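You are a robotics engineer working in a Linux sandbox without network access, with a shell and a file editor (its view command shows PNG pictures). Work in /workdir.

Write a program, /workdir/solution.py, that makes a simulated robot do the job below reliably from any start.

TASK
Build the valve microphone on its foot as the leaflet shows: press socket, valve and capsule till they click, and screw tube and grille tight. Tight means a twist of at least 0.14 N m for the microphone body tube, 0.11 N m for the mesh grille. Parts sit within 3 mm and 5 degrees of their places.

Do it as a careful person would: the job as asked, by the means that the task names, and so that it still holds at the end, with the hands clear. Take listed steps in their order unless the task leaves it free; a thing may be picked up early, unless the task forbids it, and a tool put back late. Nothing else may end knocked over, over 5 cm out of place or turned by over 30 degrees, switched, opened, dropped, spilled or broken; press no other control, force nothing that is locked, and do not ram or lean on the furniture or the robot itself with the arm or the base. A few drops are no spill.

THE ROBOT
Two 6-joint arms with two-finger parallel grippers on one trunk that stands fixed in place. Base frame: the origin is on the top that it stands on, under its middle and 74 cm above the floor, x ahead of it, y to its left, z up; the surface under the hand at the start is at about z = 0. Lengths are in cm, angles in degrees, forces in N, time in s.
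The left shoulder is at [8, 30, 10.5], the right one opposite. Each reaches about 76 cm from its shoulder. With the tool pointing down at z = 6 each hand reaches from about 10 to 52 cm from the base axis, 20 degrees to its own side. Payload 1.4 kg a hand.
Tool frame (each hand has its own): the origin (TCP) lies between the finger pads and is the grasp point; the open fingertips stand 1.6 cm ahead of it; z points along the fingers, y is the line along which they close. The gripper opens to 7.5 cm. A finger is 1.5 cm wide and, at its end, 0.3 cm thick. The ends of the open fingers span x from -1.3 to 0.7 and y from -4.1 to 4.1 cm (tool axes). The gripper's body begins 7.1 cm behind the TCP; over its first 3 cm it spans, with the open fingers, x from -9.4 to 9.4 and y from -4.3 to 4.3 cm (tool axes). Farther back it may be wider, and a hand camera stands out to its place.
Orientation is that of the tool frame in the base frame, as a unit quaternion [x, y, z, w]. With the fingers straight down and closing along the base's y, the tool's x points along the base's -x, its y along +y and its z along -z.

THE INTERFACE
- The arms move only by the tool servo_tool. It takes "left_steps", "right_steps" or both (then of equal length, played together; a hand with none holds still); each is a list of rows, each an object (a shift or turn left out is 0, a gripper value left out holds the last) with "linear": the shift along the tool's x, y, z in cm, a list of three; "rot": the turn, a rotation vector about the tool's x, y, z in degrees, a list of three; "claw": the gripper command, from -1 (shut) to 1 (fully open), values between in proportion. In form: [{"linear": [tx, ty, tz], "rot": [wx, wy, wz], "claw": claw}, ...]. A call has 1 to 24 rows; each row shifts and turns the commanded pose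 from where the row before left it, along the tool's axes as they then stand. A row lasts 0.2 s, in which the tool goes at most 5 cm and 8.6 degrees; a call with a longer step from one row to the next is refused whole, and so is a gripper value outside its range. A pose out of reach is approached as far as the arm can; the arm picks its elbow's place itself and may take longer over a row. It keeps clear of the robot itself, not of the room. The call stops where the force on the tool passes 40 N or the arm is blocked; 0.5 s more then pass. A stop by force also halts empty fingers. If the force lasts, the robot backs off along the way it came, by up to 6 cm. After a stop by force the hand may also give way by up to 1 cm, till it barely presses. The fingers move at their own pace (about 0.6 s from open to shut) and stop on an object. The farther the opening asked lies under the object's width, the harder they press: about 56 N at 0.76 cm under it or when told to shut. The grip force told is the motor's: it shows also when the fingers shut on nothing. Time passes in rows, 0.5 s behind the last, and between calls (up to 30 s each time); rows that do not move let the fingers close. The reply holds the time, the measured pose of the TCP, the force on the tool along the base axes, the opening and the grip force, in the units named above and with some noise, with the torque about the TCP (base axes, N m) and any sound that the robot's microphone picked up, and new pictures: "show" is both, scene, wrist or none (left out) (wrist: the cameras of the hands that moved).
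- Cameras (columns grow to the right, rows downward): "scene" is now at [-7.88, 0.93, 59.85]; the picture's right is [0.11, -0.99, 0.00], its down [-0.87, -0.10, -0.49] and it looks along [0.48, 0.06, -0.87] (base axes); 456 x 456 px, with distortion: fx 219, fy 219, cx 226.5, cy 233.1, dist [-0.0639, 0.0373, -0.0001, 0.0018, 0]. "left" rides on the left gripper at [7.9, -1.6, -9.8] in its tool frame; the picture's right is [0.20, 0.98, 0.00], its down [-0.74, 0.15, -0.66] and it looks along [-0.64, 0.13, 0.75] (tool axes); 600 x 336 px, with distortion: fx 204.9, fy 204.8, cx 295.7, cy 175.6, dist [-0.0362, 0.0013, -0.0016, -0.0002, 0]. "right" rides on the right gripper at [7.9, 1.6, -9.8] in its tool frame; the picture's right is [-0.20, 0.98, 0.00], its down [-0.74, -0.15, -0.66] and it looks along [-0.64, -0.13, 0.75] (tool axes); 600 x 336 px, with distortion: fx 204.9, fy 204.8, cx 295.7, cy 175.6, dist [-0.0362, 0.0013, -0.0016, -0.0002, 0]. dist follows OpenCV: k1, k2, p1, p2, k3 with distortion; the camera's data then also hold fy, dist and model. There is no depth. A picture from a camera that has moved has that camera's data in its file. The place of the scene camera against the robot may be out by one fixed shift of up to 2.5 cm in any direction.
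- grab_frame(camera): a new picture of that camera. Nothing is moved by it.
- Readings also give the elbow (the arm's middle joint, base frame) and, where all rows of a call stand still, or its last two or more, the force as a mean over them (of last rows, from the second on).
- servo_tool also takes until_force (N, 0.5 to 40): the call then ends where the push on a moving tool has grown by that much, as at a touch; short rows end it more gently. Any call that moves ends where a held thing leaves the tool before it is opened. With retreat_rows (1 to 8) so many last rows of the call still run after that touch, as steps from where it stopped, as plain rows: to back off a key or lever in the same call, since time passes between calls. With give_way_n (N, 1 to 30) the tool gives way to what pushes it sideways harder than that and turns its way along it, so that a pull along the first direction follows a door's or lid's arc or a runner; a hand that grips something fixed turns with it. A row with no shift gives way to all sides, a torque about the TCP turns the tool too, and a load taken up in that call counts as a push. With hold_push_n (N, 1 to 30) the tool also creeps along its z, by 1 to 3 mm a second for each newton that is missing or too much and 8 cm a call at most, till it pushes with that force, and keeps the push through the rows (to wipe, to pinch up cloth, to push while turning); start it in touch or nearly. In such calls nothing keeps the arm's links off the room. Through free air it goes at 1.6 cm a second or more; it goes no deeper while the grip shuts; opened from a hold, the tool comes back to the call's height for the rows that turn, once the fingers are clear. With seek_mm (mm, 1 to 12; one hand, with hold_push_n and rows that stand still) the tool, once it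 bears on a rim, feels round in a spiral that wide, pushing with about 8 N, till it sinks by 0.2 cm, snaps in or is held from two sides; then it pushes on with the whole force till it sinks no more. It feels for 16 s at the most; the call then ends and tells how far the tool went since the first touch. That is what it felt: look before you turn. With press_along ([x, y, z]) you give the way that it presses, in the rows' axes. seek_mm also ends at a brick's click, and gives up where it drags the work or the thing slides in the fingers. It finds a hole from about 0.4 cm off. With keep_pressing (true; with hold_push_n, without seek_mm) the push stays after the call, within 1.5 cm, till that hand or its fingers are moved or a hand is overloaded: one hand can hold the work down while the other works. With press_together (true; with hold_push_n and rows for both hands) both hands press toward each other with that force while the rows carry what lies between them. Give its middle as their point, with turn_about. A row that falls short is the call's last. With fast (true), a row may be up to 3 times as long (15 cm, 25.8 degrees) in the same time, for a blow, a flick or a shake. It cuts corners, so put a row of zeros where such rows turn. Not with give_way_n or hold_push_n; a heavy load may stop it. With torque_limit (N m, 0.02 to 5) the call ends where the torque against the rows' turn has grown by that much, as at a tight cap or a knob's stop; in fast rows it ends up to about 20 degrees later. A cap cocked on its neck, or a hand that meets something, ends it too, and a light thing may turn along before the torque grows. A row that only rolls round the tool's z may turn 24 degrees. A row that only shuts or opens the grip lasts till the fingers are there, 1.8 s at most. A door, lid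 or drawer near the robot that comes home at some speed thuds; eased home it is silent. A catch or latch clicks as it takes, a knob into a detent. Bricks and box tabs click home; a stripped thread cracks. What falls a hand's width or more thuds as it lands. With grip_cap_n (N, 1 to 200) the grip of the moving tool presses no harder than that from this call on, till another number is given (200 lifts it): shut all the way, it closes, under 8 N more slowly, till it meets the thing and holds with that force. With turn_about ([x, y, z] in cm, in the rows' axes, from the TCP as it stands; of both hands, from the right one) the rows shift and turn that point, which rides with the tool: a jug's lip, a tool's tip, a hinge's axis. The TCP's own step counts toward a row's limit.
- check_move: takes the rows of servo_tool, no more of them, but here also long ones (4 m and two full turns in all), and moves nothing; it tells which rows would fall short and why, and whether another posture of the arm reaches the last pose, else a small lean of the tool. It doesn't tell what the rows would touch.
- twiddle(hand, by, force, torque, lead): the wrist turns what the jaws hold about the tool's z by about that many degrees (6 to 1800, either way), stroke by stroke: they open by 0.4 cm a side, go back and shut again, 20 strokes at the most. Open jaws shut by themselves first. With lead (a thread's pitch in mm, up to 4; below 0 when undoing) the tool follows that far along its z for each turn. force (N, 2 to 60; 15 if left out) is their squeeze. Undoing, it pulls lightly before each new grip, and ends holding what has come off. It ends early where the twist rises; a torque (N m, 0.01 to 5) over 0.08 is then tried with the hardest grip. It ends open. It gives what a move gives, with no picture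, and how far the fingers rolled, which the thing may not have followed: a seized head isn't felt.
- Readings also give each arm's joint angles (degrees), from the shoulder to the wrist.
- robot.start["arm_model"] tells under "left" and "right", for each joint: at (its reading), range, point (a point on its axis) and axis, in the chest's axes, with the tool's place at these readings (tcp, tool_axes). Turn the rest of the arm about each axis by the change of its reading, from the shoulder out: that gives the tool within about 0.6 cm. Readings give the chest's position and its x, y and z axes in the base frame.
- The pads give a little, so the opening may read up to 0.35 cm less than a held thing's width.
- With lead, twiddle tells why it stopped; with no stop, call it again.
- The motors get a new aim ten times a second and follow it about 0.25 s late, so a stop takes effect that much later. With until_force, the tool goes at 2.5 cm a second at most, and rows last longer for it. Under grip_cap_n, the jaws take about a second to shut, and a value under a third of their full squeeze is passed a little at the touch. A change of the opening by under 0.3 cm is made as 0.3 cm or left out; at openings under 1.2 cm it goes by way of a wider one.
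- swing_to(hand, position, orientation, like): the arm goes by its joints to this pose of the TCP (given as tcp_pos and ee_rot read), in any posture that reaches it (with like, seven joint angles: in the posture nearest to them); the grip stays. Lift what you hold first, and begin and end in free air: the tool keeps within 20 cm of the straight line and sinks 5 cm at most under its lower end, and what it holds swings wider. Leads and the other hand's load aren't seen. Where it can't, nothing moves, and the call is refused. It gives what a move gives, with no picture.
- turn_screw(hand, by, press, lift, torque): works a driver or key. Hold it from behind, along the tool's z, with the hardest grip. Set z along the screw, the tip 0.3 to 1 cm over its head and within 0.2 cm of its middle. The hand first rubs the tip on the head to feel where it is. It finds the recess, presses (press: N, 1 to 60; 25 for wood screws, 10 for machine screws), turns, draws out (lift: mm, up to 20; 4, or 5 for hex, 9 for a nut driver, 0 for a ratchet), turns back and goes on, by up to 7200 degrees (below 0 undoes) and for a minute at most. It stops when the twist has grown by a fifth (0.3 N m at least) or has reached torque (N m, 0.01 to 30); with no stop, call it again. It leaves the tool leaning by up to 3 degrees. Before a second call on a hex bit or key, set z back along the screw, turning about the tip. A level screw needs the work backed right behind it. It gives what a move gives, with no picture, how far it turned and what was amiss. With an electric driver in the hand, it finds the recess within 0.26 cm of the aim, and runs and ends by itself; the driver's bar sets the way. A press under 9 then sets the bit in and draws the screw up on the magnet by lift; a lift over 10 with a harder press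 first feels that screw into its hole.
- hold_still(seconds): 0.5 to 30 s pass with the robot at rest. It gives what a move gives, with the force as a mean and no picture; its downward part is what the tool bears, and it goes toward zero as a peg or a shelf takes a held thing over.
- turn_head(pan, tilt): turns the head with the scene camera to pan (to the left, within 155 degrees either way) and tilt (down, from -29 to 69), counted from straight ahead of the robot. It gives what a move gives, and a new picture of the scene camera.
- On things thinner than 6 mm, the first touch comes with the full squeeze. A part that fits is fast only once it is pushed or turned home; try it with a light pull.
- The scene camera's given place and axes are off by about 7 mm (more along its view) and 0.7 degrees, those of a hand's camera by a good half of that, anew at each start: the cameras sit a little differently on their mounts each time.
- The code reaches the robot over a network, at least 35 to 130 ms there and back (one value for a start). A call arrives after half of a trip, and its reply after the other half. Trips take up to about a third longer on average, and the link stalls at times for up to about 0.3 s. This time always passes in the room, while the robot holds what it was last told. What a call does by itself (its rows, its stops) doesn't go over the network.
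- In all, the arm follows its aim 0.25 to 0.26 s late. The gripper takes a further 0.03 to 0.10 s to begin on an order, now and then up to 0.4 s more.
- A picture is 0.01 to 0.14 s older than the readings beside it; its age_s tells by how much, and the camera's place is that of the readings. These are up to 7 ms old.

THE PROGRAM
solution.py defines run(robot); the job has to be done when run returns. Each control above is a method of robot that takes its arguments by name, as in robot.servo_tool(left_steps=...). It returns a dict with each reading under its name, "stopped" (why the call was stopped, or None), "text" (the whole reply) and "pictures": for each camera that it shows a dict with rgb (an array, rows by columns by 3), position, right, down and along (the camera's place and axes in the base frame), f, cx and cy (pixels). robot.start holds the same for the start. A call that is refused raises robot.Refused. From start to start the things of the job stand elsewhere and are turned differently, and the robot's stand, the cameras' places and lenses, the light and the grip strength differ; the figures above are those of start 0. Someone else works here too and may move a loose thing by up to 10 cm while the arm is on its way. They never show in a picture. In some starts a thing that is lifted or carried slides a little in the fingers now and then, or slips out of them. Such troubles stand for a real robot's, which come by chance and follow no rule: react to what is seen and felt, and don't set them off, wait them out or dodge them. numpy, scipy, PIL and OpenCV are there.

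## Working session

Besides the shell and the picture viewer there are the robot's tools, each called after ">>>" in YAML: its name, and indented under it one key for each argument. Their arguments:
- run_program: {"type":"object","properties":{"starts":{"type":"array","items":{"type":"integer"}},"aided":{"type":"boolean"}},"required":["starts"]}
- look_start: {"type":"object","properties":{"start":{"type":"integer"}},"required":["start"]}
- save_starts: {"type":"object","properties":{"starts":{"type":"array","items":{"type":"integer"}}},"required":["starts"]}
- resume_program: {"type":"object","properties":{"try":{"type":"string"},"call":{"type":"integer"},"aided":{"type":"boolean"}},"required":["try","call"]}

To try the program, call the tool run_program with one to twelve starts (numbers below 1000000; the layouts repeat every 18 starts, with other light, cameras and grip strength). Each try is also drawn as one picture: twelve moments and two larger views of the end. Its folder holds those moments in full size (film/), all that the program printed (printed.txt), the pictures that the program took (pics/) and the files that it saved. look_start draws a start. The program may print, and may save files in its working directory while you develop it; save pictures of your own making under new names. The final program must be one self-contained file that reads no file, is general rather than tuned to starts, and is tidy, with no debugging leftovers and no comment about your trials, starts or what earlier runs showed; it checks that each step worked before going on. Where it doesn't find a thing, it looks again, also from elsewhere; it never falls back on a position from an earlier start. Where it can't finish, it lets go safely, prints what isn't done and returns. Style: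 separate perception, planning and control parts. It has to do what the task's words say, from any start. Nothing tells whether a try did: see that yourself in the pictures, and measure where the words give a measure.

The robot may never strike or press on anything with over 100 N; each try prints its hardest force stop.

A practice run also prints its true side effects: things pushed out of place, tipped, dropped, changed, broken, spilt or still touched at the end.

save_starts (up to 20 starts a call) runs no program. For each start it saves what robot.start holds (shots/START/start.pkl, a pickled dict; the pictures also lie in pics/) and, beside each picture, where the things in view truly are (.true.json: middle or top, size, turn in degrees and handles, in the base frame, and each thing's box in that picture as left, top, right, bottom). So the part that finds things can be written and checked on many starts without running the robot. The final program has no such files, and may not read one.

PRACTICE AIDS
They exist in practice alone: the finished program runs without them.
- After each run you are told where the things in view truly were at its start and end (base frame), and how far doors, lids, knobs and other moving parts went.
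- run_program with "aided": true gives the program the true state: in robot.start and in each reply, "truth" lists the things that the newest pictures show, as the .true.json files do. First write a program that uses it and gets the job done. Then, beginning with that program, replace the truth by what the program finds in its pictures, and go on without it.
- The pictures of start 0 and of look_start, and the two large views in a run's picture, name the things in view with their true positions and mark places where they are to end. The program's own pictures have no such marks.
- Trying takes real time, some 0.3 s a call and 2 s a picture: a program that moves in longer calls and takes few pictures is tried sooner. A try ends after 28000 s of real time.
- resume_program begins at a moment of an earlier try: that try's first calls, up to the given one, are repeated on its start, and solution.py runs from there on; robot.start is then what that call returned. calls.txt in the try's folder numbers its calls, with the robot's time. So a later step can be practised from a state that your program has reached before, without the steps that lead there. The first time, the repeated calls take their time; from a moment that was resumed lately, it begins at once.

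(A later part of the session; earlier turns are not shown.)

```bash
cd /workdir/dev/src; cat h_job.py
```

```text
# ======================================================================================================
# Control: moving about and looking
# ======================================================================================================


class Mover:
    """Moves the hands through the scene, and keeps the scene up to date by looking."""

    def __init__(self, robot):
        self.body = Body(robot)
        self.hands = self.body.hands
        self.scene = Scene(self.hands)
        self.rng = np.random.default_rng(0)

    def room(self, hand, **options):
        load = self.scene.load_of(hand)
        return Room(self.scene, hand, hand.width, load and load_points(load), **options)

    def over_foot(self, part):
        """Whether the part is in line with the foot, and no higher than where it arrives."""
        if not self.scene.foot.known:
            return False
        offset, height, tilt = self.scene.on_foot(part)
        return offset < 1.0 and tilt < 12 and height < max(part.fit.mouths) + ARRIVAL + 1

    def withdraw(self, hand, height=0):
        """Takes the hand, with what it holds, into free air."""
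        load = self.scene.load_of(hand)
        if load and self.over_foot(load):
            self.hover(load, self.scene.foot.T, max(load.fit.mouths) + ARRIVAL, 0.5)
        hand.glide(hand.T @ self.room(hand).way_out(hand.posture, height), 0.5, tries=1)

    def go(self, hand, posture, high=False):
        """Takes a free way to the posture; if high, one that passes over the parts wherever they may be."""
        hand.watching = False
        self.withdraw(hand, KIT_HEIGHT * high)
        way = self.room(hand, high=high).route(hand.posture, posture, self.rng)
        if way is None:
            raise Trouble(f"the {hand.name} arm finds no free way")
        hand.travel(way)

    def park(self, hand):
        if np.abs(hand.posture - PARKED).max() > 3:
            self.go(hand, PARKED, high=True)

    def hover(self, part, place, height, tolerance):
        """Brings a held part in line with the place, so high above it."""
        hand = part.bearer
        hand.glide(aligned(hand.T, part.local, place[:3, 3] + Z * height, place[:3, 2]), tolerance)

    def check_hold(self, hand):
        load = self.scene.load_of(hand)
        if load and hand.width < load.fit.width - 0.9:
            load.lose()
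            raise Trouble(f"the {load.name} has slipped out of the fingers")

    def look(self, hand, closely=None):
        """Looks with the hand's camera, and the other's if it watches. A change that bears on the step ends it."""
        shots = self.body.shoot(hand, *[hand.other] * hand.other.watching)
        self.check_hold(hand)
        for part in self.scene.look(shots, closely):
            place = part.middle if part.known else part.last_seen
            if not part.held and (part in (closely, self.scene.foot) or norm(place - hand.T[:3, 3]) < 20):
                raise Trouble(f"the {part.name} is not where it was")

    def watch(self, part):
        """Brings the free hand to watch from the side how a held part goes on, if it can get there."""
        hand = part.bearer.other
        posture = None if hand.watching else view_from_beside(self.scene, part, self.rng)
        if posture is not None:
            with contextlib.suppress(Trouble):
                self.go(hand, posture, high=True)
                hand.watching = True

    def view_spots(self, hands, spots, wanted):
        """Takes the picture that shows most of the wanted spots, and marks these as less wanted."""
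        options = [(hand, *view_from_above(self.scene, hand, spots, wanted, self.rng)) for hand in hands]
        hand, posture, shown = max(options, key=lambda option: option[2] @ wanted)
        if posture is None:
            raise Trouble("no hand can be brought to look")
        self.park(hand.other)
        self.go(hand, posture, high=True)
        wanted *= 1 - 0.8 * shown
        return self.body.shoot(hand)

    def survey(self):
        """Finds the board, learns the errors of the arms and cameras, and finds the parts."""
        scene = self.scene
        shots = self.body.shoot() + self.body.shoot(*self.hands)
        if not scene.find_board(shots[0]):
            raise Trouble("the kit board is not to be seen")
        for hand in self.hands:
            hand.travel([hand.posture, RAISED])
        spots = apply(scene.board, [(x, y, 2.5) for x in range(-18, 13, 2) for y in range(-34, 35, 2)])
        wanted = np.ones(len(spots))
        for hand, _ in itertools.product(self.hands, range(3)):
            shots += self.view_spots([hand], spots, wanted)
        self.park(self.hands[-1])
        shots += self.body.shoot()
        scene.calibrate(shots)
        scene.seek([scene.canvas_of(shot) for shot in shots])

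    def inspect(self, part):
        """Looks at a part from one more place."""
        spots = part.middle + self.rng.normal(size=(8, 3)) * [3, 3, 0]
        self.scene.look(self.view_spots(self.hands, spots, np.ones(len(spots))), closely=part)

    def find(self, part):
        """Looks for a lost part from the head and from several places, first where it was last seen."""
        scene, canvases = self.scene, []
        spots = apply(scene.board, [(x, y, 2.5) for x in range(-28, 15, 2) for y in range(-50, 41, 2)])
        spots = spots[scene.on_table(spots)]
        wanted = np.exp(-0.5 * (norm((spots - part.last_seen)[:, :2]) / 7) ** 2) + 0.02
        free = [hand for hand in self.hands if not scene.load_of(hand)]
        for attempt in range(int(part is not scene.foot), 10):
            scene.look(self.view_spots(free, spots, wanted) if attempt % 4 else self.body.shoot())
            canvases += scene.canvases
            scene.seek(canvases[-4:])
            if part.known:
                return
        part.given_up = True
        raise Trouble(f"the {part.name} cannot be found")


# ======================================================================================================
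# Control: taking parts and putting them on
# ======================================================================================================

GAP = 0.3
SOFT_SQUEEZE = 0.4
TURNING_GRIP = 20
LET_GO = np.array([0.1, 0.1, 0.2, 2, 2, 0])


class Fitter(Mover):
    """The steps of the work. Each one ends in Trouble if it does not work out."""

    def __init__(self, robot):
        super().__init__(robot)
        self.planner = Planner(self.scene, self.rng)

    def close_in(self, hold):
        """Brings the fingers to a hold, in stages, looking at the part anew at each."""
        if hold is None:
            raise Trouble("no hand can reach the part")
        hand, part = hold.hand, hold.part
        self.park(hand.other)
        self.withdraw(hand)
        hand.set_opening(hold.opening)
        out = self.room(hand).way_out(hold.posture)
        self.go(hand, hand.arm.inverse(hand.arm.forward(hold.posture) @ out, hold.posture)[0][0])
        self.look(hand, closely=part)
        for share in (1, 0.35, 0):
            tool = part.T @ inv(hold.grasp)
            target = nudged(tool, share * difference(tool @ out, tool))
            if self.room(hand, leave_out=[part]).clearance(hand.postures_for(target))[0] < -0.05:
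                raise Trouble(f"there is no room to get at the {part.name}")
            hand.glide(target, 0.1 + 0.2 * share)
            self.look(hand)
        hand.glide(part.T @ inv(hold.grasp), 0.15)

    def grip(self, hand, part, force):
        if force:
            hand.shut(force)
        else:
            hand.set_opening(part.fit.width - SOFT_SQUEEZE)
        if not -0.6 < hand.width - part.fit.width < 0.3:
            raise Trouble(f"the fingers have not closed on the {part.name} as they should")

    def take(self, hold):
        hand, part = hold.hand, hold.part
        self.close_in(hold)
        self.grip(hand, part, part.fit.grip)
        part.put(centred(part, inv(hand.T) @ part.T), hand, IN_HAND)
        hand.glide(shifted(hand.T, Z * LIFT), 0.5, tries=2)
        self.look(hand, closely=part)

    def carry(self, part, goal):
        hand = part.bearer
        score, posture = self.planner.arrival(part, hand, part.local, goal)
        if score == -np.inf:
            raise Trouble(f"the {part.name} cannot be put down as it is held")
        self.park(hand.other)
        self.go(hand, posture)

    def new_clicks(self):
        """How many more parts have been heard to click home than are noted as done."""
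        return self.body.clicks - sum(part.done and part.fit.clicks for part in self.scene.parts.values())

    def heed_clicks(self):
        """Notes the next part as home if it has clicked, and the last one as loose if it has popped out again."""
        part = self.scene.next_part()
        done = [other for other in self.scene.parts.values() if other.done]
        if self.new_clicks() > 0 and part and part.fit.clicks and not part.held:
            self.scene.fix(part)
        elif self.new_clicks() < 0 and done[-1].fit.clicks:
            done[-1].put(done[-1].T, None, LET_GO)
            done[-1].done = False
        elif self.new_clicks() < 0:
            print("A part that is built in was heard to come loose.")
            self.body.clicks += 1

    def let_go(self, hand, part):
        hand.set_opening(opening_for(part, 1.3))
        self.heed_clicks()
        self.withdraw(hand)
        self.look(hand)

    def lay_down(self, part, goal):
        hand = part.bearer
        self.carry(part, goal)
        for height in (1.0, 0.0):
            self.look(hand)
            self.hover(part, goal, height, 0.12)
        part.put(goal, None, np.array([0.4, 0.4, 0.04, 0.4, 0.4, 5 * is_lying(goal)]))
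        self.let_go(hand, part)

    def line_up(self, part, mouth, tolerance, offset):
        """Brings the held part just over a mouth, looking and correcting till it would pass in."""
        hand = part.bearer
        for attempt in range(7):
            self.look(hand, closely=None if attempt else part)
            axis, point = shifted(self.scene.foot.T, offset), part.T[:3, 3]
            goal, tilt = axis[:3, 3] + Z * mouth, self.scene.on_foot(part).tilt
            miss, height = norm(hand.miss(point, goal)), point[2] - goal[2]
            if miss < tolerance * (1 + attempt / 4) and GAP / 3 < height < 2 * GAP and tilt < 1.5 + attempt / 3:
                return
            if not 0 < height < 3 * GAP or miss > 0.4 or tilt > 1.5:
                self.hover(part, axis, mouth + 1.3 * GAP, 0.15)
            hand.aim(part.local, goal, GAP, 0.7 * tolerance)
        raise Trouble(f"the {part.name} cannot be lined up")

    def bear_down(self, part, offset, depth, force):
        """Leads the held part so much lower along the foot's axis, leaning on it with the force. Tells how far it went."""
        hand, before = part.bearer, self.scene.on_foot(part).height
        position = self.scene.foot.T[:3, 3] + offset + Z * (before - depth)
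        hand.lean(aligned(hand.T, part.local, position, Z), -Z * force, part.T[:3, 3])
        self.check_hold(hand)
        return before - self.scene.on_foot(part).height

    def check_entered(self, part):
        self.look(part.bearer)
        offset, height, tilt = self.scene.on_foot(part)
        if offset > 0.45 or tilt > 8 or height > max((part.fit.rest + min(part.fit.mouths)) / 2, part.fit.rest + 0.1) + 0.1:
            raise Trouble(f"the {part.name} has not gone in")

    def press_till_click(self, forces, press):
        """Presses with one force after another, and with one more after the click, so that the part is fully home."""
        with contextlib.suppress(Stopped):
            for force in forces:
                clicked = self.new_clicks() > 0
                press(force)
                if clicked:
                    return

    def insert(self, part, offset):
        """Lowers the held part onto what is built and presses it if it is to click. Lets go only if it has gone in."""
        hand, fit, scene = part.bearer, part.fit, self.scene
        self.watch(part)
        for mouth, tolerance in fit.mouths.items():
            if scene.on_foot(part).height > mouth - 0.5 or mouth == min(fit.mouths):
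                self.line_up(part, mouth, tolerance, offset)
                hand.drop_by(part.T[:3, 3], scene.on_foot(part).height - mouth + GAP, free=False)
        while scene.on_foot(part).height > fit.rest + 0.05:
            if self.bear_down(part, offset, min(scene.on_foot(part).height - fit.rest, 0.5), 3) < 0.1:
                break
        hand.relax(2 * fit.clicks)
        self.check_entered(part)
        if fit.clicks:
            self.press_till_click(np.linspace(8, fit.press, 8), lambda force: self.bear_down(part, offset, 0, force))
            hand.relax(5)
            if self.new_clicks() <= 0:
                self.check_entered(part)
        part.put(part.T, None, LET_GO)
        part.sense = 0.0
        self.let_go(hand, part)

    def press_home(self, part):
        """Presses a part that stands loose in its place with the fingertips."""
        hold = self.planner.push(part)
        self.close_in(hold)
        hand, start = hold.hand, hold.hand.T
        tips = apply(hold.grasp, Z * (part.fit.crown[0] + 0.6))
        travel = 0.6 + self.scene.on_foot(part).height - part.fit.seat

        def press(force):
            depth = min(start[2, 3] - hand.T[2, 3] + 0.5, travel)
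            hand.lean(shifted(start, -Z * depth), -Z * force, apply(hand.T, tips))

        self.press_till_click(np.r_[[3] * int(travel / 0.4 + 1), np.linspace(6, part.fit.press + 5, 8)], press)
        hand.relax()
        hand.glide(start, 0.3, tries=2)
        part.put(shifted(part.T, -Z * (travel - 0.6) / 2), None, LET_GO)
        self.heed_clicks()
        self.withdraw(hand)
        self.look(hand, closely=part)

    def twist(self, hand, axis, turn, limit, free_torques):
        """Turns what the fingers hold about the upright axis, in steps, till the torque has grown by the limit."""
        start, done, extra = hand.T, 0, 0
        while done < turn and extra < limit:
            step = min(4 if extra > 0.08 else 8, turn - done)
            targets = [turned_about(start, axis, -Z * angle) for angle in done + step * np.array([0.5, 1])]
            hand.follow(hand.postures_for(targets), free=False)
            done, extra = done + step, hand.torque[2] - np.median(free_torques)
            if extra < 0.1 or len(free_torques) < 10:
                free_torques.append(hand.torque[2])
        hand.relax()
        return done, extra >= limit

    def screw(self, part):
        """Screws a part down stroke by stroke, till two strokes in a row find it tight at its seat."""
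        hold, turn = self.planner.stroke(part)
        self.close_in(hold)
        hand, total, tight, free_torques = hold.hand, 0, 0, [0.1]
        while tight < 2:
            if total > 1900:
                raise Trouble(f"the {part.name} does not come tight")
            self.grip(hand, part, TURNING_GRIP + max(total - 1200, 0) / 40)
            done, resisted = self.twist(hand, part.middle, turn, part.fit.twist + 0.12, free_torques)
            total, tight = total + done, (tight + 1) * resisted
            hand.set_opening(hold.opening)
            angles = np.linspace(0, done, int(done / 6) + 2)[1:]
            hand.follow(hand.postures_for([turned_about(hand.T, part.middle, Z * angle) for angle in angles]))
            part.put(part.T, None, LET_GO / 2)
            self.look(hand)
            hand.glide(part.T @ inv(hold.grasp), 0.1)
        if self.scene.on_foot(part).height > part.fit.seat + 0.25:
            raise Trouble(f"the {part.name} binds before it is home")


# ======================================================================================================
# The job
# ======================================================================================================

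MOST_STEPS = 30
SURE_SENSE = 2.5


class Job(Fitter):
    """Decides the next step from what is known, so that it can go on from wherever a mishap has left things."""

    def __init__(self, robot):
        super().__init__(robot)
        self.tried = {part: collections.Counter() for part in self.scene.parts.values()}

    def build(self):
        for part in iter(self.scene.next_part, None):
            tried = self.tried[part]
            tried["steps"] += 1
            if tried["steps"] > MOST_STEPS:
                raise Trouble(f"the {part.name} would not go on")
            self.planner.chance = 0.02 * tried["troubles"]
            try:
                self.advance(part, tried)
            except Trouble as trouble:
                if not tried[str(trouble)]:
                    print(f"While fitting the {part.name}: {trouble}.")
                tried.update(["troubles", str(trouble)])
                self.recover()
            self.heed_clicks()

    def advance(self, part, tried):
        """Takes one step toward getting the part home."""
        scene, fit = self.scene, part.fit
        load = next((other for other in scene.parts.values() if other.held), None)
        lost = [other for other in scene.lost() if other in (part, scene.foot) or not (load or other.given_up)]
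        if lost:
            return self.find(lost[0])
        if part.name == "valve" and not load and part.sense < SURE_SENSE and tried["looks"] < 3 + 2 * tried["insertions"]:
            tried["looks"] += 1
            return self.inspect(part)
        if load is part and self.over_foot(part):
            offset = 0.1 * np.sqrt(max(tried["insertions"] - 1, 0)) * heading(137.5 * tried["insertions"])
            tried["insertions"] += 1
            return self.insert(part, offset)
        offset, height, tilt = scene.on_foot(part)
        if not load and offset < 0.4 and tilt < 6:
            if fit.twist and height < fit.rest + 0.2:
                self.screw(part)
                return scene.fix(part)
            if not (fit.twist or fit.clicks) and height < fit.seat + 0.25:
                return scene.fix(part)
            if fit.press and height < min(fit.mouths) + 0.1 and tried["presses"] < max(tried["insertions"], 1):
                tried["presses"] += 1
                return self.press_home(part)
        return self.transfer(self.planner.stow(load, part) if load and load is not part else self.planner.fetch(part))

    def transfer(self, plan):
        if plan is None:
            raise Trouble("no hand can take it to its place")
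        part = plan.hold.part
        if not part.held:
            self.take(plan.hold)
        if plan.goal is not None:
            self.lay_down(part, plan.goal)
        elif not self.over_foot(part):
            self.carry(part, None)

    def recover(self):
        """Takes the strain out of the arms and opens the fingers that hold nothing that they should."""
        for hand in self.hands:
            with contextlib.suppress(Trouble):
                self.check_hold(hand)
            if hand.squeeze > 4 and not self.scene.load_of(hand):
                with contextlib.suppress(Trouble):
                    hand.relax()
                hand.set_opening(hand.width + 1.4)

    def finish(self):
        """Lays down whatever is still held and takes the hands clear."""
        for hand, _ in itertools.product(self.hands, range(3)):
            with contextlib.suppress(Trouble):
                self.recover()
                if self.scene.load_of(hand):
                    self.transfer(self.planner.stow(self.scene.load_of(hand)))
                self.park(hand)


def run(robot):
    job = Job(robot)
    try:
        job.survey()
        job.build()
    except Trouble as trouble:
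        left = ", ".join(name for name in FITS if not job.scene.parts[name].done)
        print(f"Stopped: {trouble}. Not done: {left}.")
    job.finish()
```

```bash
cd /workdir/dev/src; cat f_plan.py f_plan2.py
```

```text
# ======================================================================================================
# Planning: clearance and paths
# ======================================================================================================

PARKED = np.array([-35.0, -12, 90, 75, 90, 0])
RAISED = np.array([0.0, -10, 92, 80, 90, 0])
CLEAR = 1.8
ARRIVAL = 1.5


class Room:
    """What one hand has to keep clear of, with its fingers at some opening and with what it carries."""

    def __init__(self, scene, hand, width, load=None, leave_out=(), other_at=None, high=False):
        self.arm, self.scene = hand.arm, scene
        self.fixtures = [LEAFLET, BESIDE_BOARD] + [KIT_SPACE] * high
        self.points = finger_points(width) if load is None else np.vstack([finger_points(width), load])
        self.cylinders = [cylinder for part in scene.standing() if part not in leave_out for cylinder in part.cylinders()]
        self.cylinders.append((apply(scene.board, RING_PLACE), Z, RING.radius, RING.length))
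        self.cylinders.append((scene.origin, Z, 6.5, 70))
        other = hand.other
        posture = other.posture if other_at is None else other_at
        middles, radii = other.arm.balls(posture)
        fingers = apply(other.arm.forward(posture), finger_points(other.width)[::3])
        self.other_arm = Balls(np.vstack([middles[0], fingers]), np.r_[radii, np.ones(len(fingers))] + 1.5)

    def _distance(self, points):
        on_board = apply(inv(self.scene.board), points)
        distances = [points[..., 2], box_distance(on_board, pose(), BOARD_HALF + Z * BOARD_TOP)]
        distances += [fixture.distance(on_board) for fixture in self.fixtures]
        distances += [cylinder_distance(points, *cylinder) for cylinder in self.cylinders]
        return np.min(distances, axis=0)

    def clearance(self, postures):
        """For each posture, the least gap of the fingers and the load, or of the rest less an allowance."""
        postures = np.atleast_2d(postures)
        points = carried(self.arm.forward(postures), self.points)
        middles, radii = self.arm.balls(postures)
        own_base = cylinder_distance(middles[:, 11:], self.arm.base, Z, 6.0, 15.0) - radii[11:]
        bulk = np.minimum(self._distance(middles), self.other_arm.distance(middles)) - radii
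        fine = np.minimum(self._distance(points).min(1), self.other_arm.distance(points[:, ::3]).min(1))
        return np.minimum(fine, np.minimum(bulk.min(1), own_base.min(1)) - 0.6)

    def passable(self, start, end, margin):
        """Whether the straight way between two postures keeps the margin, or at least that of its ends."""
        line = np.linspace(start, end, int(np.abs(end - start).max() / 2) + 3)
        if len(line) > 12 and self.clearance(line[3:-3:4]).min() < -3:
            return False
        gaps = self.clearance(line)
        steps = np.arange(len(line))
        return bool((gaps >= np.minimum(margin, np.minimum(gaps[0] + 0.1 * steps, gaps[-1] + 0.1 * steps[::-1]) - 0.15)).all())

    def route(self, start, goal, rng, margin=CLEAR):
        """Postures from start to goal with a free straight way between each two, or None."""
        if self.passable(start, goal, margin):
            return [start, goal]
        trees = [[start]], [[goal]]
        for attempt in range(260):
            grown, met = trees[attempt % 2], trees[1 - attempt % 2]
            way = grown[rng.integers(len(grown)) if attempt > 30 else 0]
            spread = min(3 + attempt / 6, 22) * np.array([1, 0.7, 0.7, 1.2, 1, 1.5])
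            step = rng.uniform(0, 0.4) * (met[0][0] - way[-1]) + rng.normal(0, spread) + rng.uniform() * np.array([0, -12, -22, 0, 0, 0])
            via = np.clip(way[-1] + step, self.arm.limits[:, 0] + 3, self.arm.limits[:, 1] - 3)
            if self.clearance(via)[0] < margin or not self.passable(way[-1], via, margin):
                continue
            grown.append(way + [via])
            for rest in [met[0]] + sorted(met[1:], key=lambda other: norm(other[-1] - via))[:3]:
                if self.passable(via, rest[-1], margin):
                    joined = grown[-1] + rest[::-1]
                    return self._shortened(joined[::-1] if attempt % 2 else joined, margin)
        return None

    def _shortened(self, way, margin):
        for skip in range(len(way) - 1, 1, -1):
            for first in range(len(way) - skip):
                if self.passable(way[first], way[first + skip], margin):
                    return self._shortened(way[:first + 1] + way[first + skip:], margin)
        return way

    def way_out(self, posture, height=0):
        """A straight move, as a pose in the tool's axes, into free air and above some height.

        The fingers stay in their own planes, so that they slide off whatever lies between them.
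        """
        T, gap = self.arm.forward(posture), self.clearance(posture)[0]
        slants, turns = np.array(list(itertools.product(range(-75, 76, 15), (0, -2.5, 2.5)))).T
        twists = np.hstack([rot(np.outer(slants, Y)) @ -Z @ T[:3, :3].T, np.outer(turns, T[:3, 1])])
        costs, postures, found = 0.1 * np.abs(turns) + 0.002 * np.abs(slants), posture, []
        for step in range(15):
            tools = np.array([nudged(T, step * twist) for twist in twists])
            postures, reach = self.arm.inverse(tools, postures)
            gaps = self.clearance(postures)
            if step:
                possible = (reach > min(self.arm.room(posture), 2) - 0.5) & (gaps > min(gap, 0.5) - 0.15)
                costs += np.where(possible, 0.1 / gaps.clip(0.15, CLEAR) + 0.2 / reach.clip(1), np.inf)
            lowest = carried(tools, self.points)[..., 2].min(1)
            totals = costs + 3 * (CLEAR + 0.2 - gaps).clip(0) + 0.5 * (height - lowest).clip(0)
            found.append((totals.min(), inv(T) @ tools[totals.argmin()]))
            if min(total for total, _ in found) <= costs.min():
                break
        return min(found, key=lambda entry: entry[0])[1]


def pointing(yaw, pitch):
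    """The tool turned from straight down so that its camera looks toward the yaw, its fingers pitched that way."""
    return rot([0, 0, yaw]) @ rot([0, -pitch, 0]) @ DOWN


def random_sights(hand, spots, rng, count):
    """Random postures, the rays from the hand's camera to the spots at each, and whether these lie in the picture."""
    postures = rng.uniform([-50, -25, 50, -10, 55, -110], [85, 30, 140, 86, 125, 110], (count, 6))
    cameras = hand.arm.forward(postures) @ hand.mount
    seen = carried(np.linalg.inv(cameras), spots)
    return postures, spots - cameras[:, None, :3, 3], (np.abs(seen[..., :2]) < seen[..., 2:] * [1.25, 0.72]).all(-1)


def best_sight(hand, rooms, postures, spots, shown, wanted, blockers=()):
    """Of the postures that are free in the rooms, the one that shows most of what is wanted, and what it shows."""
    ranked = np.argsort(-shown @ wanted)[:1000]
    for room in rooms:
        ranked = ranked[room.clearance(postures[ranked]) > 2.2][:60] if len(ranked) else ranked
    if not len(ranked):
        return None, np.zeros(len(spots))
    fingers, shown = Fingers(Guess(pose()), hand.width), shown[ranked]
    for row, T in zip(shown, hand.arm.forward(postures[ranked])):
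        row *= ~fingers.hides(apply(inv(T), spots), hand.mount[:3, 3])
        for blocker in blockers:
            row *= ~blocker.hides(spots, apply(T, hand.mount[:3, 3]))
    best = np.argmax(shown @ wanted)
    return postures[ranked[best]], shown[best]


def view_from_above(scene, hand, spots, wanted, rng):
    """The posture whose camera best shows the spots that are still wanted, and how well it shows each of them."""
    postures, rays, framed = random_sights(hand, spots, rng, 4000)
    shown = framed * np.minimum(24 / norm(rays), 1) ** 2 * np.minimum(-1.3 * unit(rays)[..., 2], 1)
    return best_sight(hand, [Room(scene, hand, hand.width, other_at=PARKED, high=True)], postures, spots, shown, wanted)


def view_from_beside(scene, part, rng):
    """A posture for the free hand that shows a part going onto the foot, from across the view of the holding hand."""
    holder, hand, (high, *_) = part.bearer, part.bearer.other, part.fit.mouths
    heights = np.linspace(min(part.fit.mouths) - 2, high + ARRIVAL + 2, 8)
    ahead = unit(apply(scene.foot.T, Z * high) - (holder.T @ holder.mount)[:3, 3])
    spots = np.vstack([apply(scene.foot.T, np.outer(heights, Z)) + side * part.solid.radius * ahead for side in (-1, 1)])
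    postures, rays, framed = random_sights(hand, spots, rng, 30000)
    shown = framed * np.minimum(17 / norm(rays), 1) * (1 - (unit(rays) @ ahead) ** 2) * (1.2 - unit(rays)[..., 2] ** 2)
    seated = holder.arm.inverse(shifted(holder.T, -Z * (high + ARRIVAL - part.fit.seat)), holder.posture)[0][0]
    rooms = [Room(scene, hand, hand.width, other_at=posture, high=True) for posture in (holder.posture, seated)]
    blockers = bulk_of(holder.arm, holder.posture, holder.width)
    return best_sight(hand, rooms, postures, spots, shown, np.ones(len(spots)), blockers)[0]
# ======================================================================================================
# Planning: holds and transfers
# ======================================================================================================

FULL_OPENING = 7.5
LIFT = 2.5
SPINS = np.array([pose(rotation=rot([0, 0, angle])) for angle in range(0, 360, 10)])

# Ways to open the fingers round a part: how much wider than it, how far askew to it, and what that costs.
TAKING_STYLES = ((2.0, 0, 0), (1.1, 0, 0.5), (2.9, 30, 1.0), (2.9, -30, 1.0))

# A hold's grasp is the part's pose in the tool. A transfer with no goal ends on the foot.
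Hold = collections.namedtuple("Hold", "score part hand grasp opening posture")
Transfer = collections.namedtuple("Transfer", "score hold goal")


def best_plan(plans):
    return max((plan for plan in plans if plan and plan.score > -np.inf), key=lambda plan: plan.score, default=None)


def opening_for(part, slack=2.0):
    return min(part.fit.width + slack, FULL_OPENING)


def grasp_of(part, pitch, lying):
    """The part's pose in the tool, with the fingers pitched so much from its axis.

    If it lies, the fingertips reach past its axis by a set amount, however they slant.
    """
    R, depth = pointing(0, pitch).T, 0.9
    if lying:
        down, bite = unit(Z - R[:, 2] * R[2, 2]), min(part.fit.width / 2 - 0.4, part.fit.width / 4 + 0.15)
        depth = ((FINGER_POINTS[FINGER_POINTS[:, 2] > 0] @ down).max() - bite) / max(down[2], 0.3)
    return pose(Z * depth - R[:, 2] * part.fit.hold[lying], R)


def levelled(T):
    """The pose of a lying part, spun so that its y is level."""
    return spun_to(T, np.cross(Z, T[:3, 2])) if is_lying(T) else T


def centred(part, grasp):
    """The grasp once the closing fingers have brought the part's axis midway between them."""
    contact = apply(grasp, Z * part.fit.hold[is_lying(part.T)])
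    return shifted(turned_about(grasp, contact, turn_between(grasp[:3, 2], grasp[:3, 2] * [1, 0, 1])), -Y * contact[1])


def load_points(part):
    """Points round the bulk of a held part, in the tool's axes."""
    ring = np.array([heading(angle) for angle in range(0, 360, 45)])
    return apply(part.local, np.vstack([ring * radius + Z * height for radius, low, high in part.solid.bulk
                                        for height in np.linspace(low, high, int((high - low) / 2.5) + 2)]))


def aligned(tool, held, position, axis):
    """The tool's pose, turned as little as may be, that puts the held part at the position and along the axis."""
    T = tool @ held
    return pose(position, rot(turn_between(T[:3, 2], axis)) @ T[:3, :3]) @ inv(held)


def rated(room, tools, lift, allowance):
    """Rates tool poses by reach and clearance, as they are and lifted. Also gives the postures for both."""
    good = np.flatnonzero(tools[:, 2, 2] < -0.15)
    postures, reach, gaps = np.zeros((2, len(tools), 6)), np.full(len(tools), 20.0), np.ones(len(tools))
    for raised in (0, 1):
        if len(good):
            seeds = postures[0, good] if raised else None
            postures[raised, good], spare = room.arm.inverse(pose(Z * lift * raised) @ tools[good], seeds)
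            reach[good] = np.minimum(reach[good], spare)
            good = good[spare > 2]
        if len(good):
            gaps[good] = np.minimum(gaps[good], room.clearance(postures[raised, good]) + allowance)
            good = good[gaps[good] > 0.12]
    scores = np.full(len(tools), -np.inf)
    scores[good] = -4 / reach[good] - 0.15 / gaps[good] - 0.3 * (postures[0, good, 5] / 110) ** 2
    return scores, postures[0], postures[1]


def level_hold(tools, lying):
    """Whether each tool comes from above, its fingers side by side if the part lies."""
    return (tools[:, 2, 2] < -0.5) & (np.abs(tools[:, 2, 1]) < (0.18 if lying else 1))


class Planner:
    """Chooses holds and places. Chance blurs the scores a little, so that a plan that failed is not simply repeated."""

    def __init__(self, scene, rng):
        self.scene, self.rng, self.chance = scene, rng, 0.0

    def _rated(self, hand, opening, leave_out, tools, lift):
        room = Room(self.scene, hand, opening, leave_out=leave_out, other_at=PARKED)
        scores, *postures = rated(room, tools, lift, 0.3 * leave_out[0].held)
        return (scores + self.chance * self.rng.normal(size=len(scores)), *postures)

    def takes(self, part, without=None):
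        """The best hold on the part for each hand, pitch and opening, the best first."""
        if part.held:
            return [Hold(0, part, part.bearer, part.local, None, None)]
        holds, lying = [], is_lying(part.T)
        for hand, pitch in itertools.product(self.scene.hands, range(-144, 145, 8)):
            square = levelled(part.T) @ np.linalg.inv(grasp_of(part, pitch, lying) @ SPINS)
            square = square[level_hold(square, lying)]
            for slack, skew, cost in TAKING_STYLES if len(square) else ():
                if skew and not (lying and part.name == "valve"):
                    break
                tools = turned_about(pose(), apply(part.T, Z * part.fit.hold[lying]), Z * skew) @ square
                opening = opening_for(part, slack)
                scores, postures, _ = self._rated(hand, opening, [part, without], tools, LIFT)
                best = scores.argmax()
                holds.append(Hold(scores[best] - cost, part, hand, inv(tools[best]) @ part.T, opening, postures[best]))
                if scores[best] > -1:
                    break
        return sorted((hold for hold in holds if hold.score > -np.inf), key=lambda hold: -hold.score)

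    def arrival(self, part, hand, grasp, goal):
        """How well a part so held can be put at the goal, or else on the foot, and the posture just above it."""
        onto_foot, lift = goal is None, LIFT
        if onto_foot:
            goal, lift = self.scene.foot.T @ pose(Z * part.fit.seat), max(part.fit.mouths) + ARRIVAL - part.fit.seat
        tools = levelled(goal) @ SPINS @ inv(spun_to(grasp, Y))
        tools = tools[level_hold(tools, True)] if is_lying(goal) else tools
        if not len(tools):
            return -np.inf, None
        scores, _, arrivals = self._rated(hand, opening_for(part, 1.0), [part], tools, lift)
        pitch = np.degrees(np.arctan2(-grasp[0, 2], -grasp[2, 2]))
        awkward = ((pitch - 12) / 70) ** 2 + (pitch < -10) if onto_foot else 0
        return scores.max() - awkward, arrivals[scores.argmax()]

    def _transfer(self, holds, goal):
        best = None
        for hold in holds:
            if best is None or hold.score - 0.35 > best.score:
                score = hold.score + self.arrival(hold.part, hold.hand, centred(hold.part, hold.grasp), goal)[0]
                best = best_plan([best, Transfer(score, hold, goal)])
        return best

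    def _resting_places(self, part, lying):
        """Poses for the part on the board, well clear of the other things, with a score for how clear they are."""
        board, radius, length = self.scene.board, part.solid.radius, part.solid.length
        spots = apply(board, [(x, y, BOARD_TOP) for x in range(-8, 9, 2) for y in range(-28, 29, 2)])
        if lying:
            places = np.array([along(spot + Z * radius - heading(yaw) * length / 2, heading(yaw))
                               for spot in spots for yaw in range(0, 360, 20)])
        else:
            places = np.array([pose(spot) for spot in spots])
        core = carried(places, np.linspace(0 * Z, length * Z, 5))
        cylinders = Room(self.scene, self.scene.hands[0], 0, leave_out=[part]).cylinders
        gaps = np.min([cylinder_distance(core, *cylinder).min(1) for cylinder in cylinders], axis=0) - radius
        gaps = np.minimum(gaps, (FELT_HALF[:2] - np.abs(apply(inv(board), core)[..., :2])).min((1, 2)) - 0.5)
        places, gaps = places[gaps > 1.5], gaps[gaps > 1.5]
        return places, -2 / gaps.clip(0, 5) - 0.01 * norm(places[:, :3, 3] - part.T[:3, 3])

    def _to_one_of(self, holds, places, merits):
        """A transfer to the best of the places that the holds can serve, and that place's index."""
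        tried, found = [], []
        for index in np.argsort(-merits)[:(merits > -np.inf).sum()]:
            if all(norm(difference(places[index], other) / [5, 5, 5, 30, 30, 30]) > 1 for other in tried):
                tried.append(places[index])
                plan = self._transfer(holds, places[index])
                found += [(plan.score + merits[index], plan, index)] if plan else []
                if len(tried) >= (8 if found else 40):
                    break
        return max(found, key=lambda entry: entry[0])[1:] if found else (None, None)

    def _relay(self, part, holds):
        """A transfer that lays the part down where it can be taken well for the foot, scored as that second take."""
        plans = []
        for lying in (True, False) if part.name != "valve" else (True,):
            places, merits = self._resting_places(part, lying)
            seconds = np.full(len(places), -np.inf)
            for hand, pitch in itertools.product(self.scene.hands, (48, 56, 64) if lying else (16, 32)):
                grasp = grasp_of(part, pitch, lying)
                score = self.arrival(part, hand, grasp, None)[0]
                if score > -np.inf and len(places):
                    turns = [bearing(-T[2] if lying else T[:3, 3] - hand.arm.base) for T in places]
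                    tools = places @ np.array([pose(rotation=rot(turn * Z)) for turn in turns]) @ inv(grasp)
                    seconds = np.maximum(seconds, score + self._rated(hand, opening_for(part), [part], tools, LIFT)[0])
            plan, index = self._to_one_of(holds, places, seconds + merits)
            plans.append(plan and plan._replace(score=seconds[index] + min(plan.score + 2.5, 0)))
        return best_plan(plans)

    def stow(self, part, away_from=None):
        """A transfer of the part to any free place."""
        holds, plans = self.takes(part), []
        for lying in (True, False) if part.name != "valve" else (True,):
            places, merits = self._resting_places(part, lying)
            if away_from and away_from.known:
                merits = np.where(norm(carried(places, Z[None] * part.solid.length / 2)[:, 0] - away_from.middle) > 13, merits, -np.inf)
            plan = self._to_one_of(holds, places, merits)[0]
            plans.append(plan and plan._replace(score=plan.score - lying))
        return best_plan(plans)

    def fetch(self, part):
        """The next transfer toward getting the part onto the foot: straight there, by a stop, or of a part in its way."""
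        holds = self.takes(part)
        direct = self._transfer(holds, None)
        if direct and direct.score > -2.5 - 3 * self.chance:
            return direct
        relay = self._relay(part, holds) if holds else None
        best = best_plan([direct, relay and relay._replace(score=relay.score - 0.7)])
        if part.held or (best and best.score > -3.5):
            return best
        loose = [other for other in self.scene.standing() if other.fit and not other.done and other is not part]
        for other in sorted(loose, key=lambda other: norm(other.middle - part.middle))[:3]:
            freed = self.takes(part, other)
            if freed and (not holds or freed[0].score > holds[0].score + 0.5):
                return self.stow(other, part) or best
        return best

    def stroke(self, part):
        """The best hold from above for turning a part on the foot clockwise, and how far one stroke can go."""
        found = []
        for hand, pitch in itertools.product(self.scene.hands, range(0, 41, 8)):
            grasps, opening = grasp_of(part, pitch, False) @ SPINS, opening_for(part)
            scores, postures, _ = self._rated(hand, opening, [part], part.T @ np.linalg.inv(grasps), 0.5)
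            joined = np.abs(np.roll(postures, -1, 0) - postures).max(1) < 25
            for first, count in itertools.product(range(len(grasps)), (4, 6, 9, 12)):
                span = (first + np.arange(count + 1)) % len(grasps)
                if joined[span[:-1]].all() and scores[span].min() > -np.inf:
                    score = scores[span].min() + count / 8 - pitch / 25
                    found.append((Hold(score, part, hand, grasps[first], opening, postures[first]), 10 * count))
        return max(found, key=lambda entry: entry[0].score, default=(None, 0))

    def push(self, part):
        """The best way to set the fingertips a little over the crown of a part, to press it home."""
        holds, (crown, opening) = [], part.fit.crown
        for hand, pitch in itertools.product(self.scene.hands, range(0, 49, 8)):
            R = pointing(0, pitch).T
            grasps = pose([0.55 if pitch else 0.1, 0, 1.6] - R[:, 2] * (crown + 0.6), R) @ SPINS
            scores, postures, _ = self._rated(hand, opening, [part], part.T @ np.linalg.inv(grasps), 0.5)
            best = scores.argmax()
            holds.append(Hold(scores[best] - pitch / 25, part, hand, grasps[best], opening, postures[best]))
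        return best_plan(holds)
```

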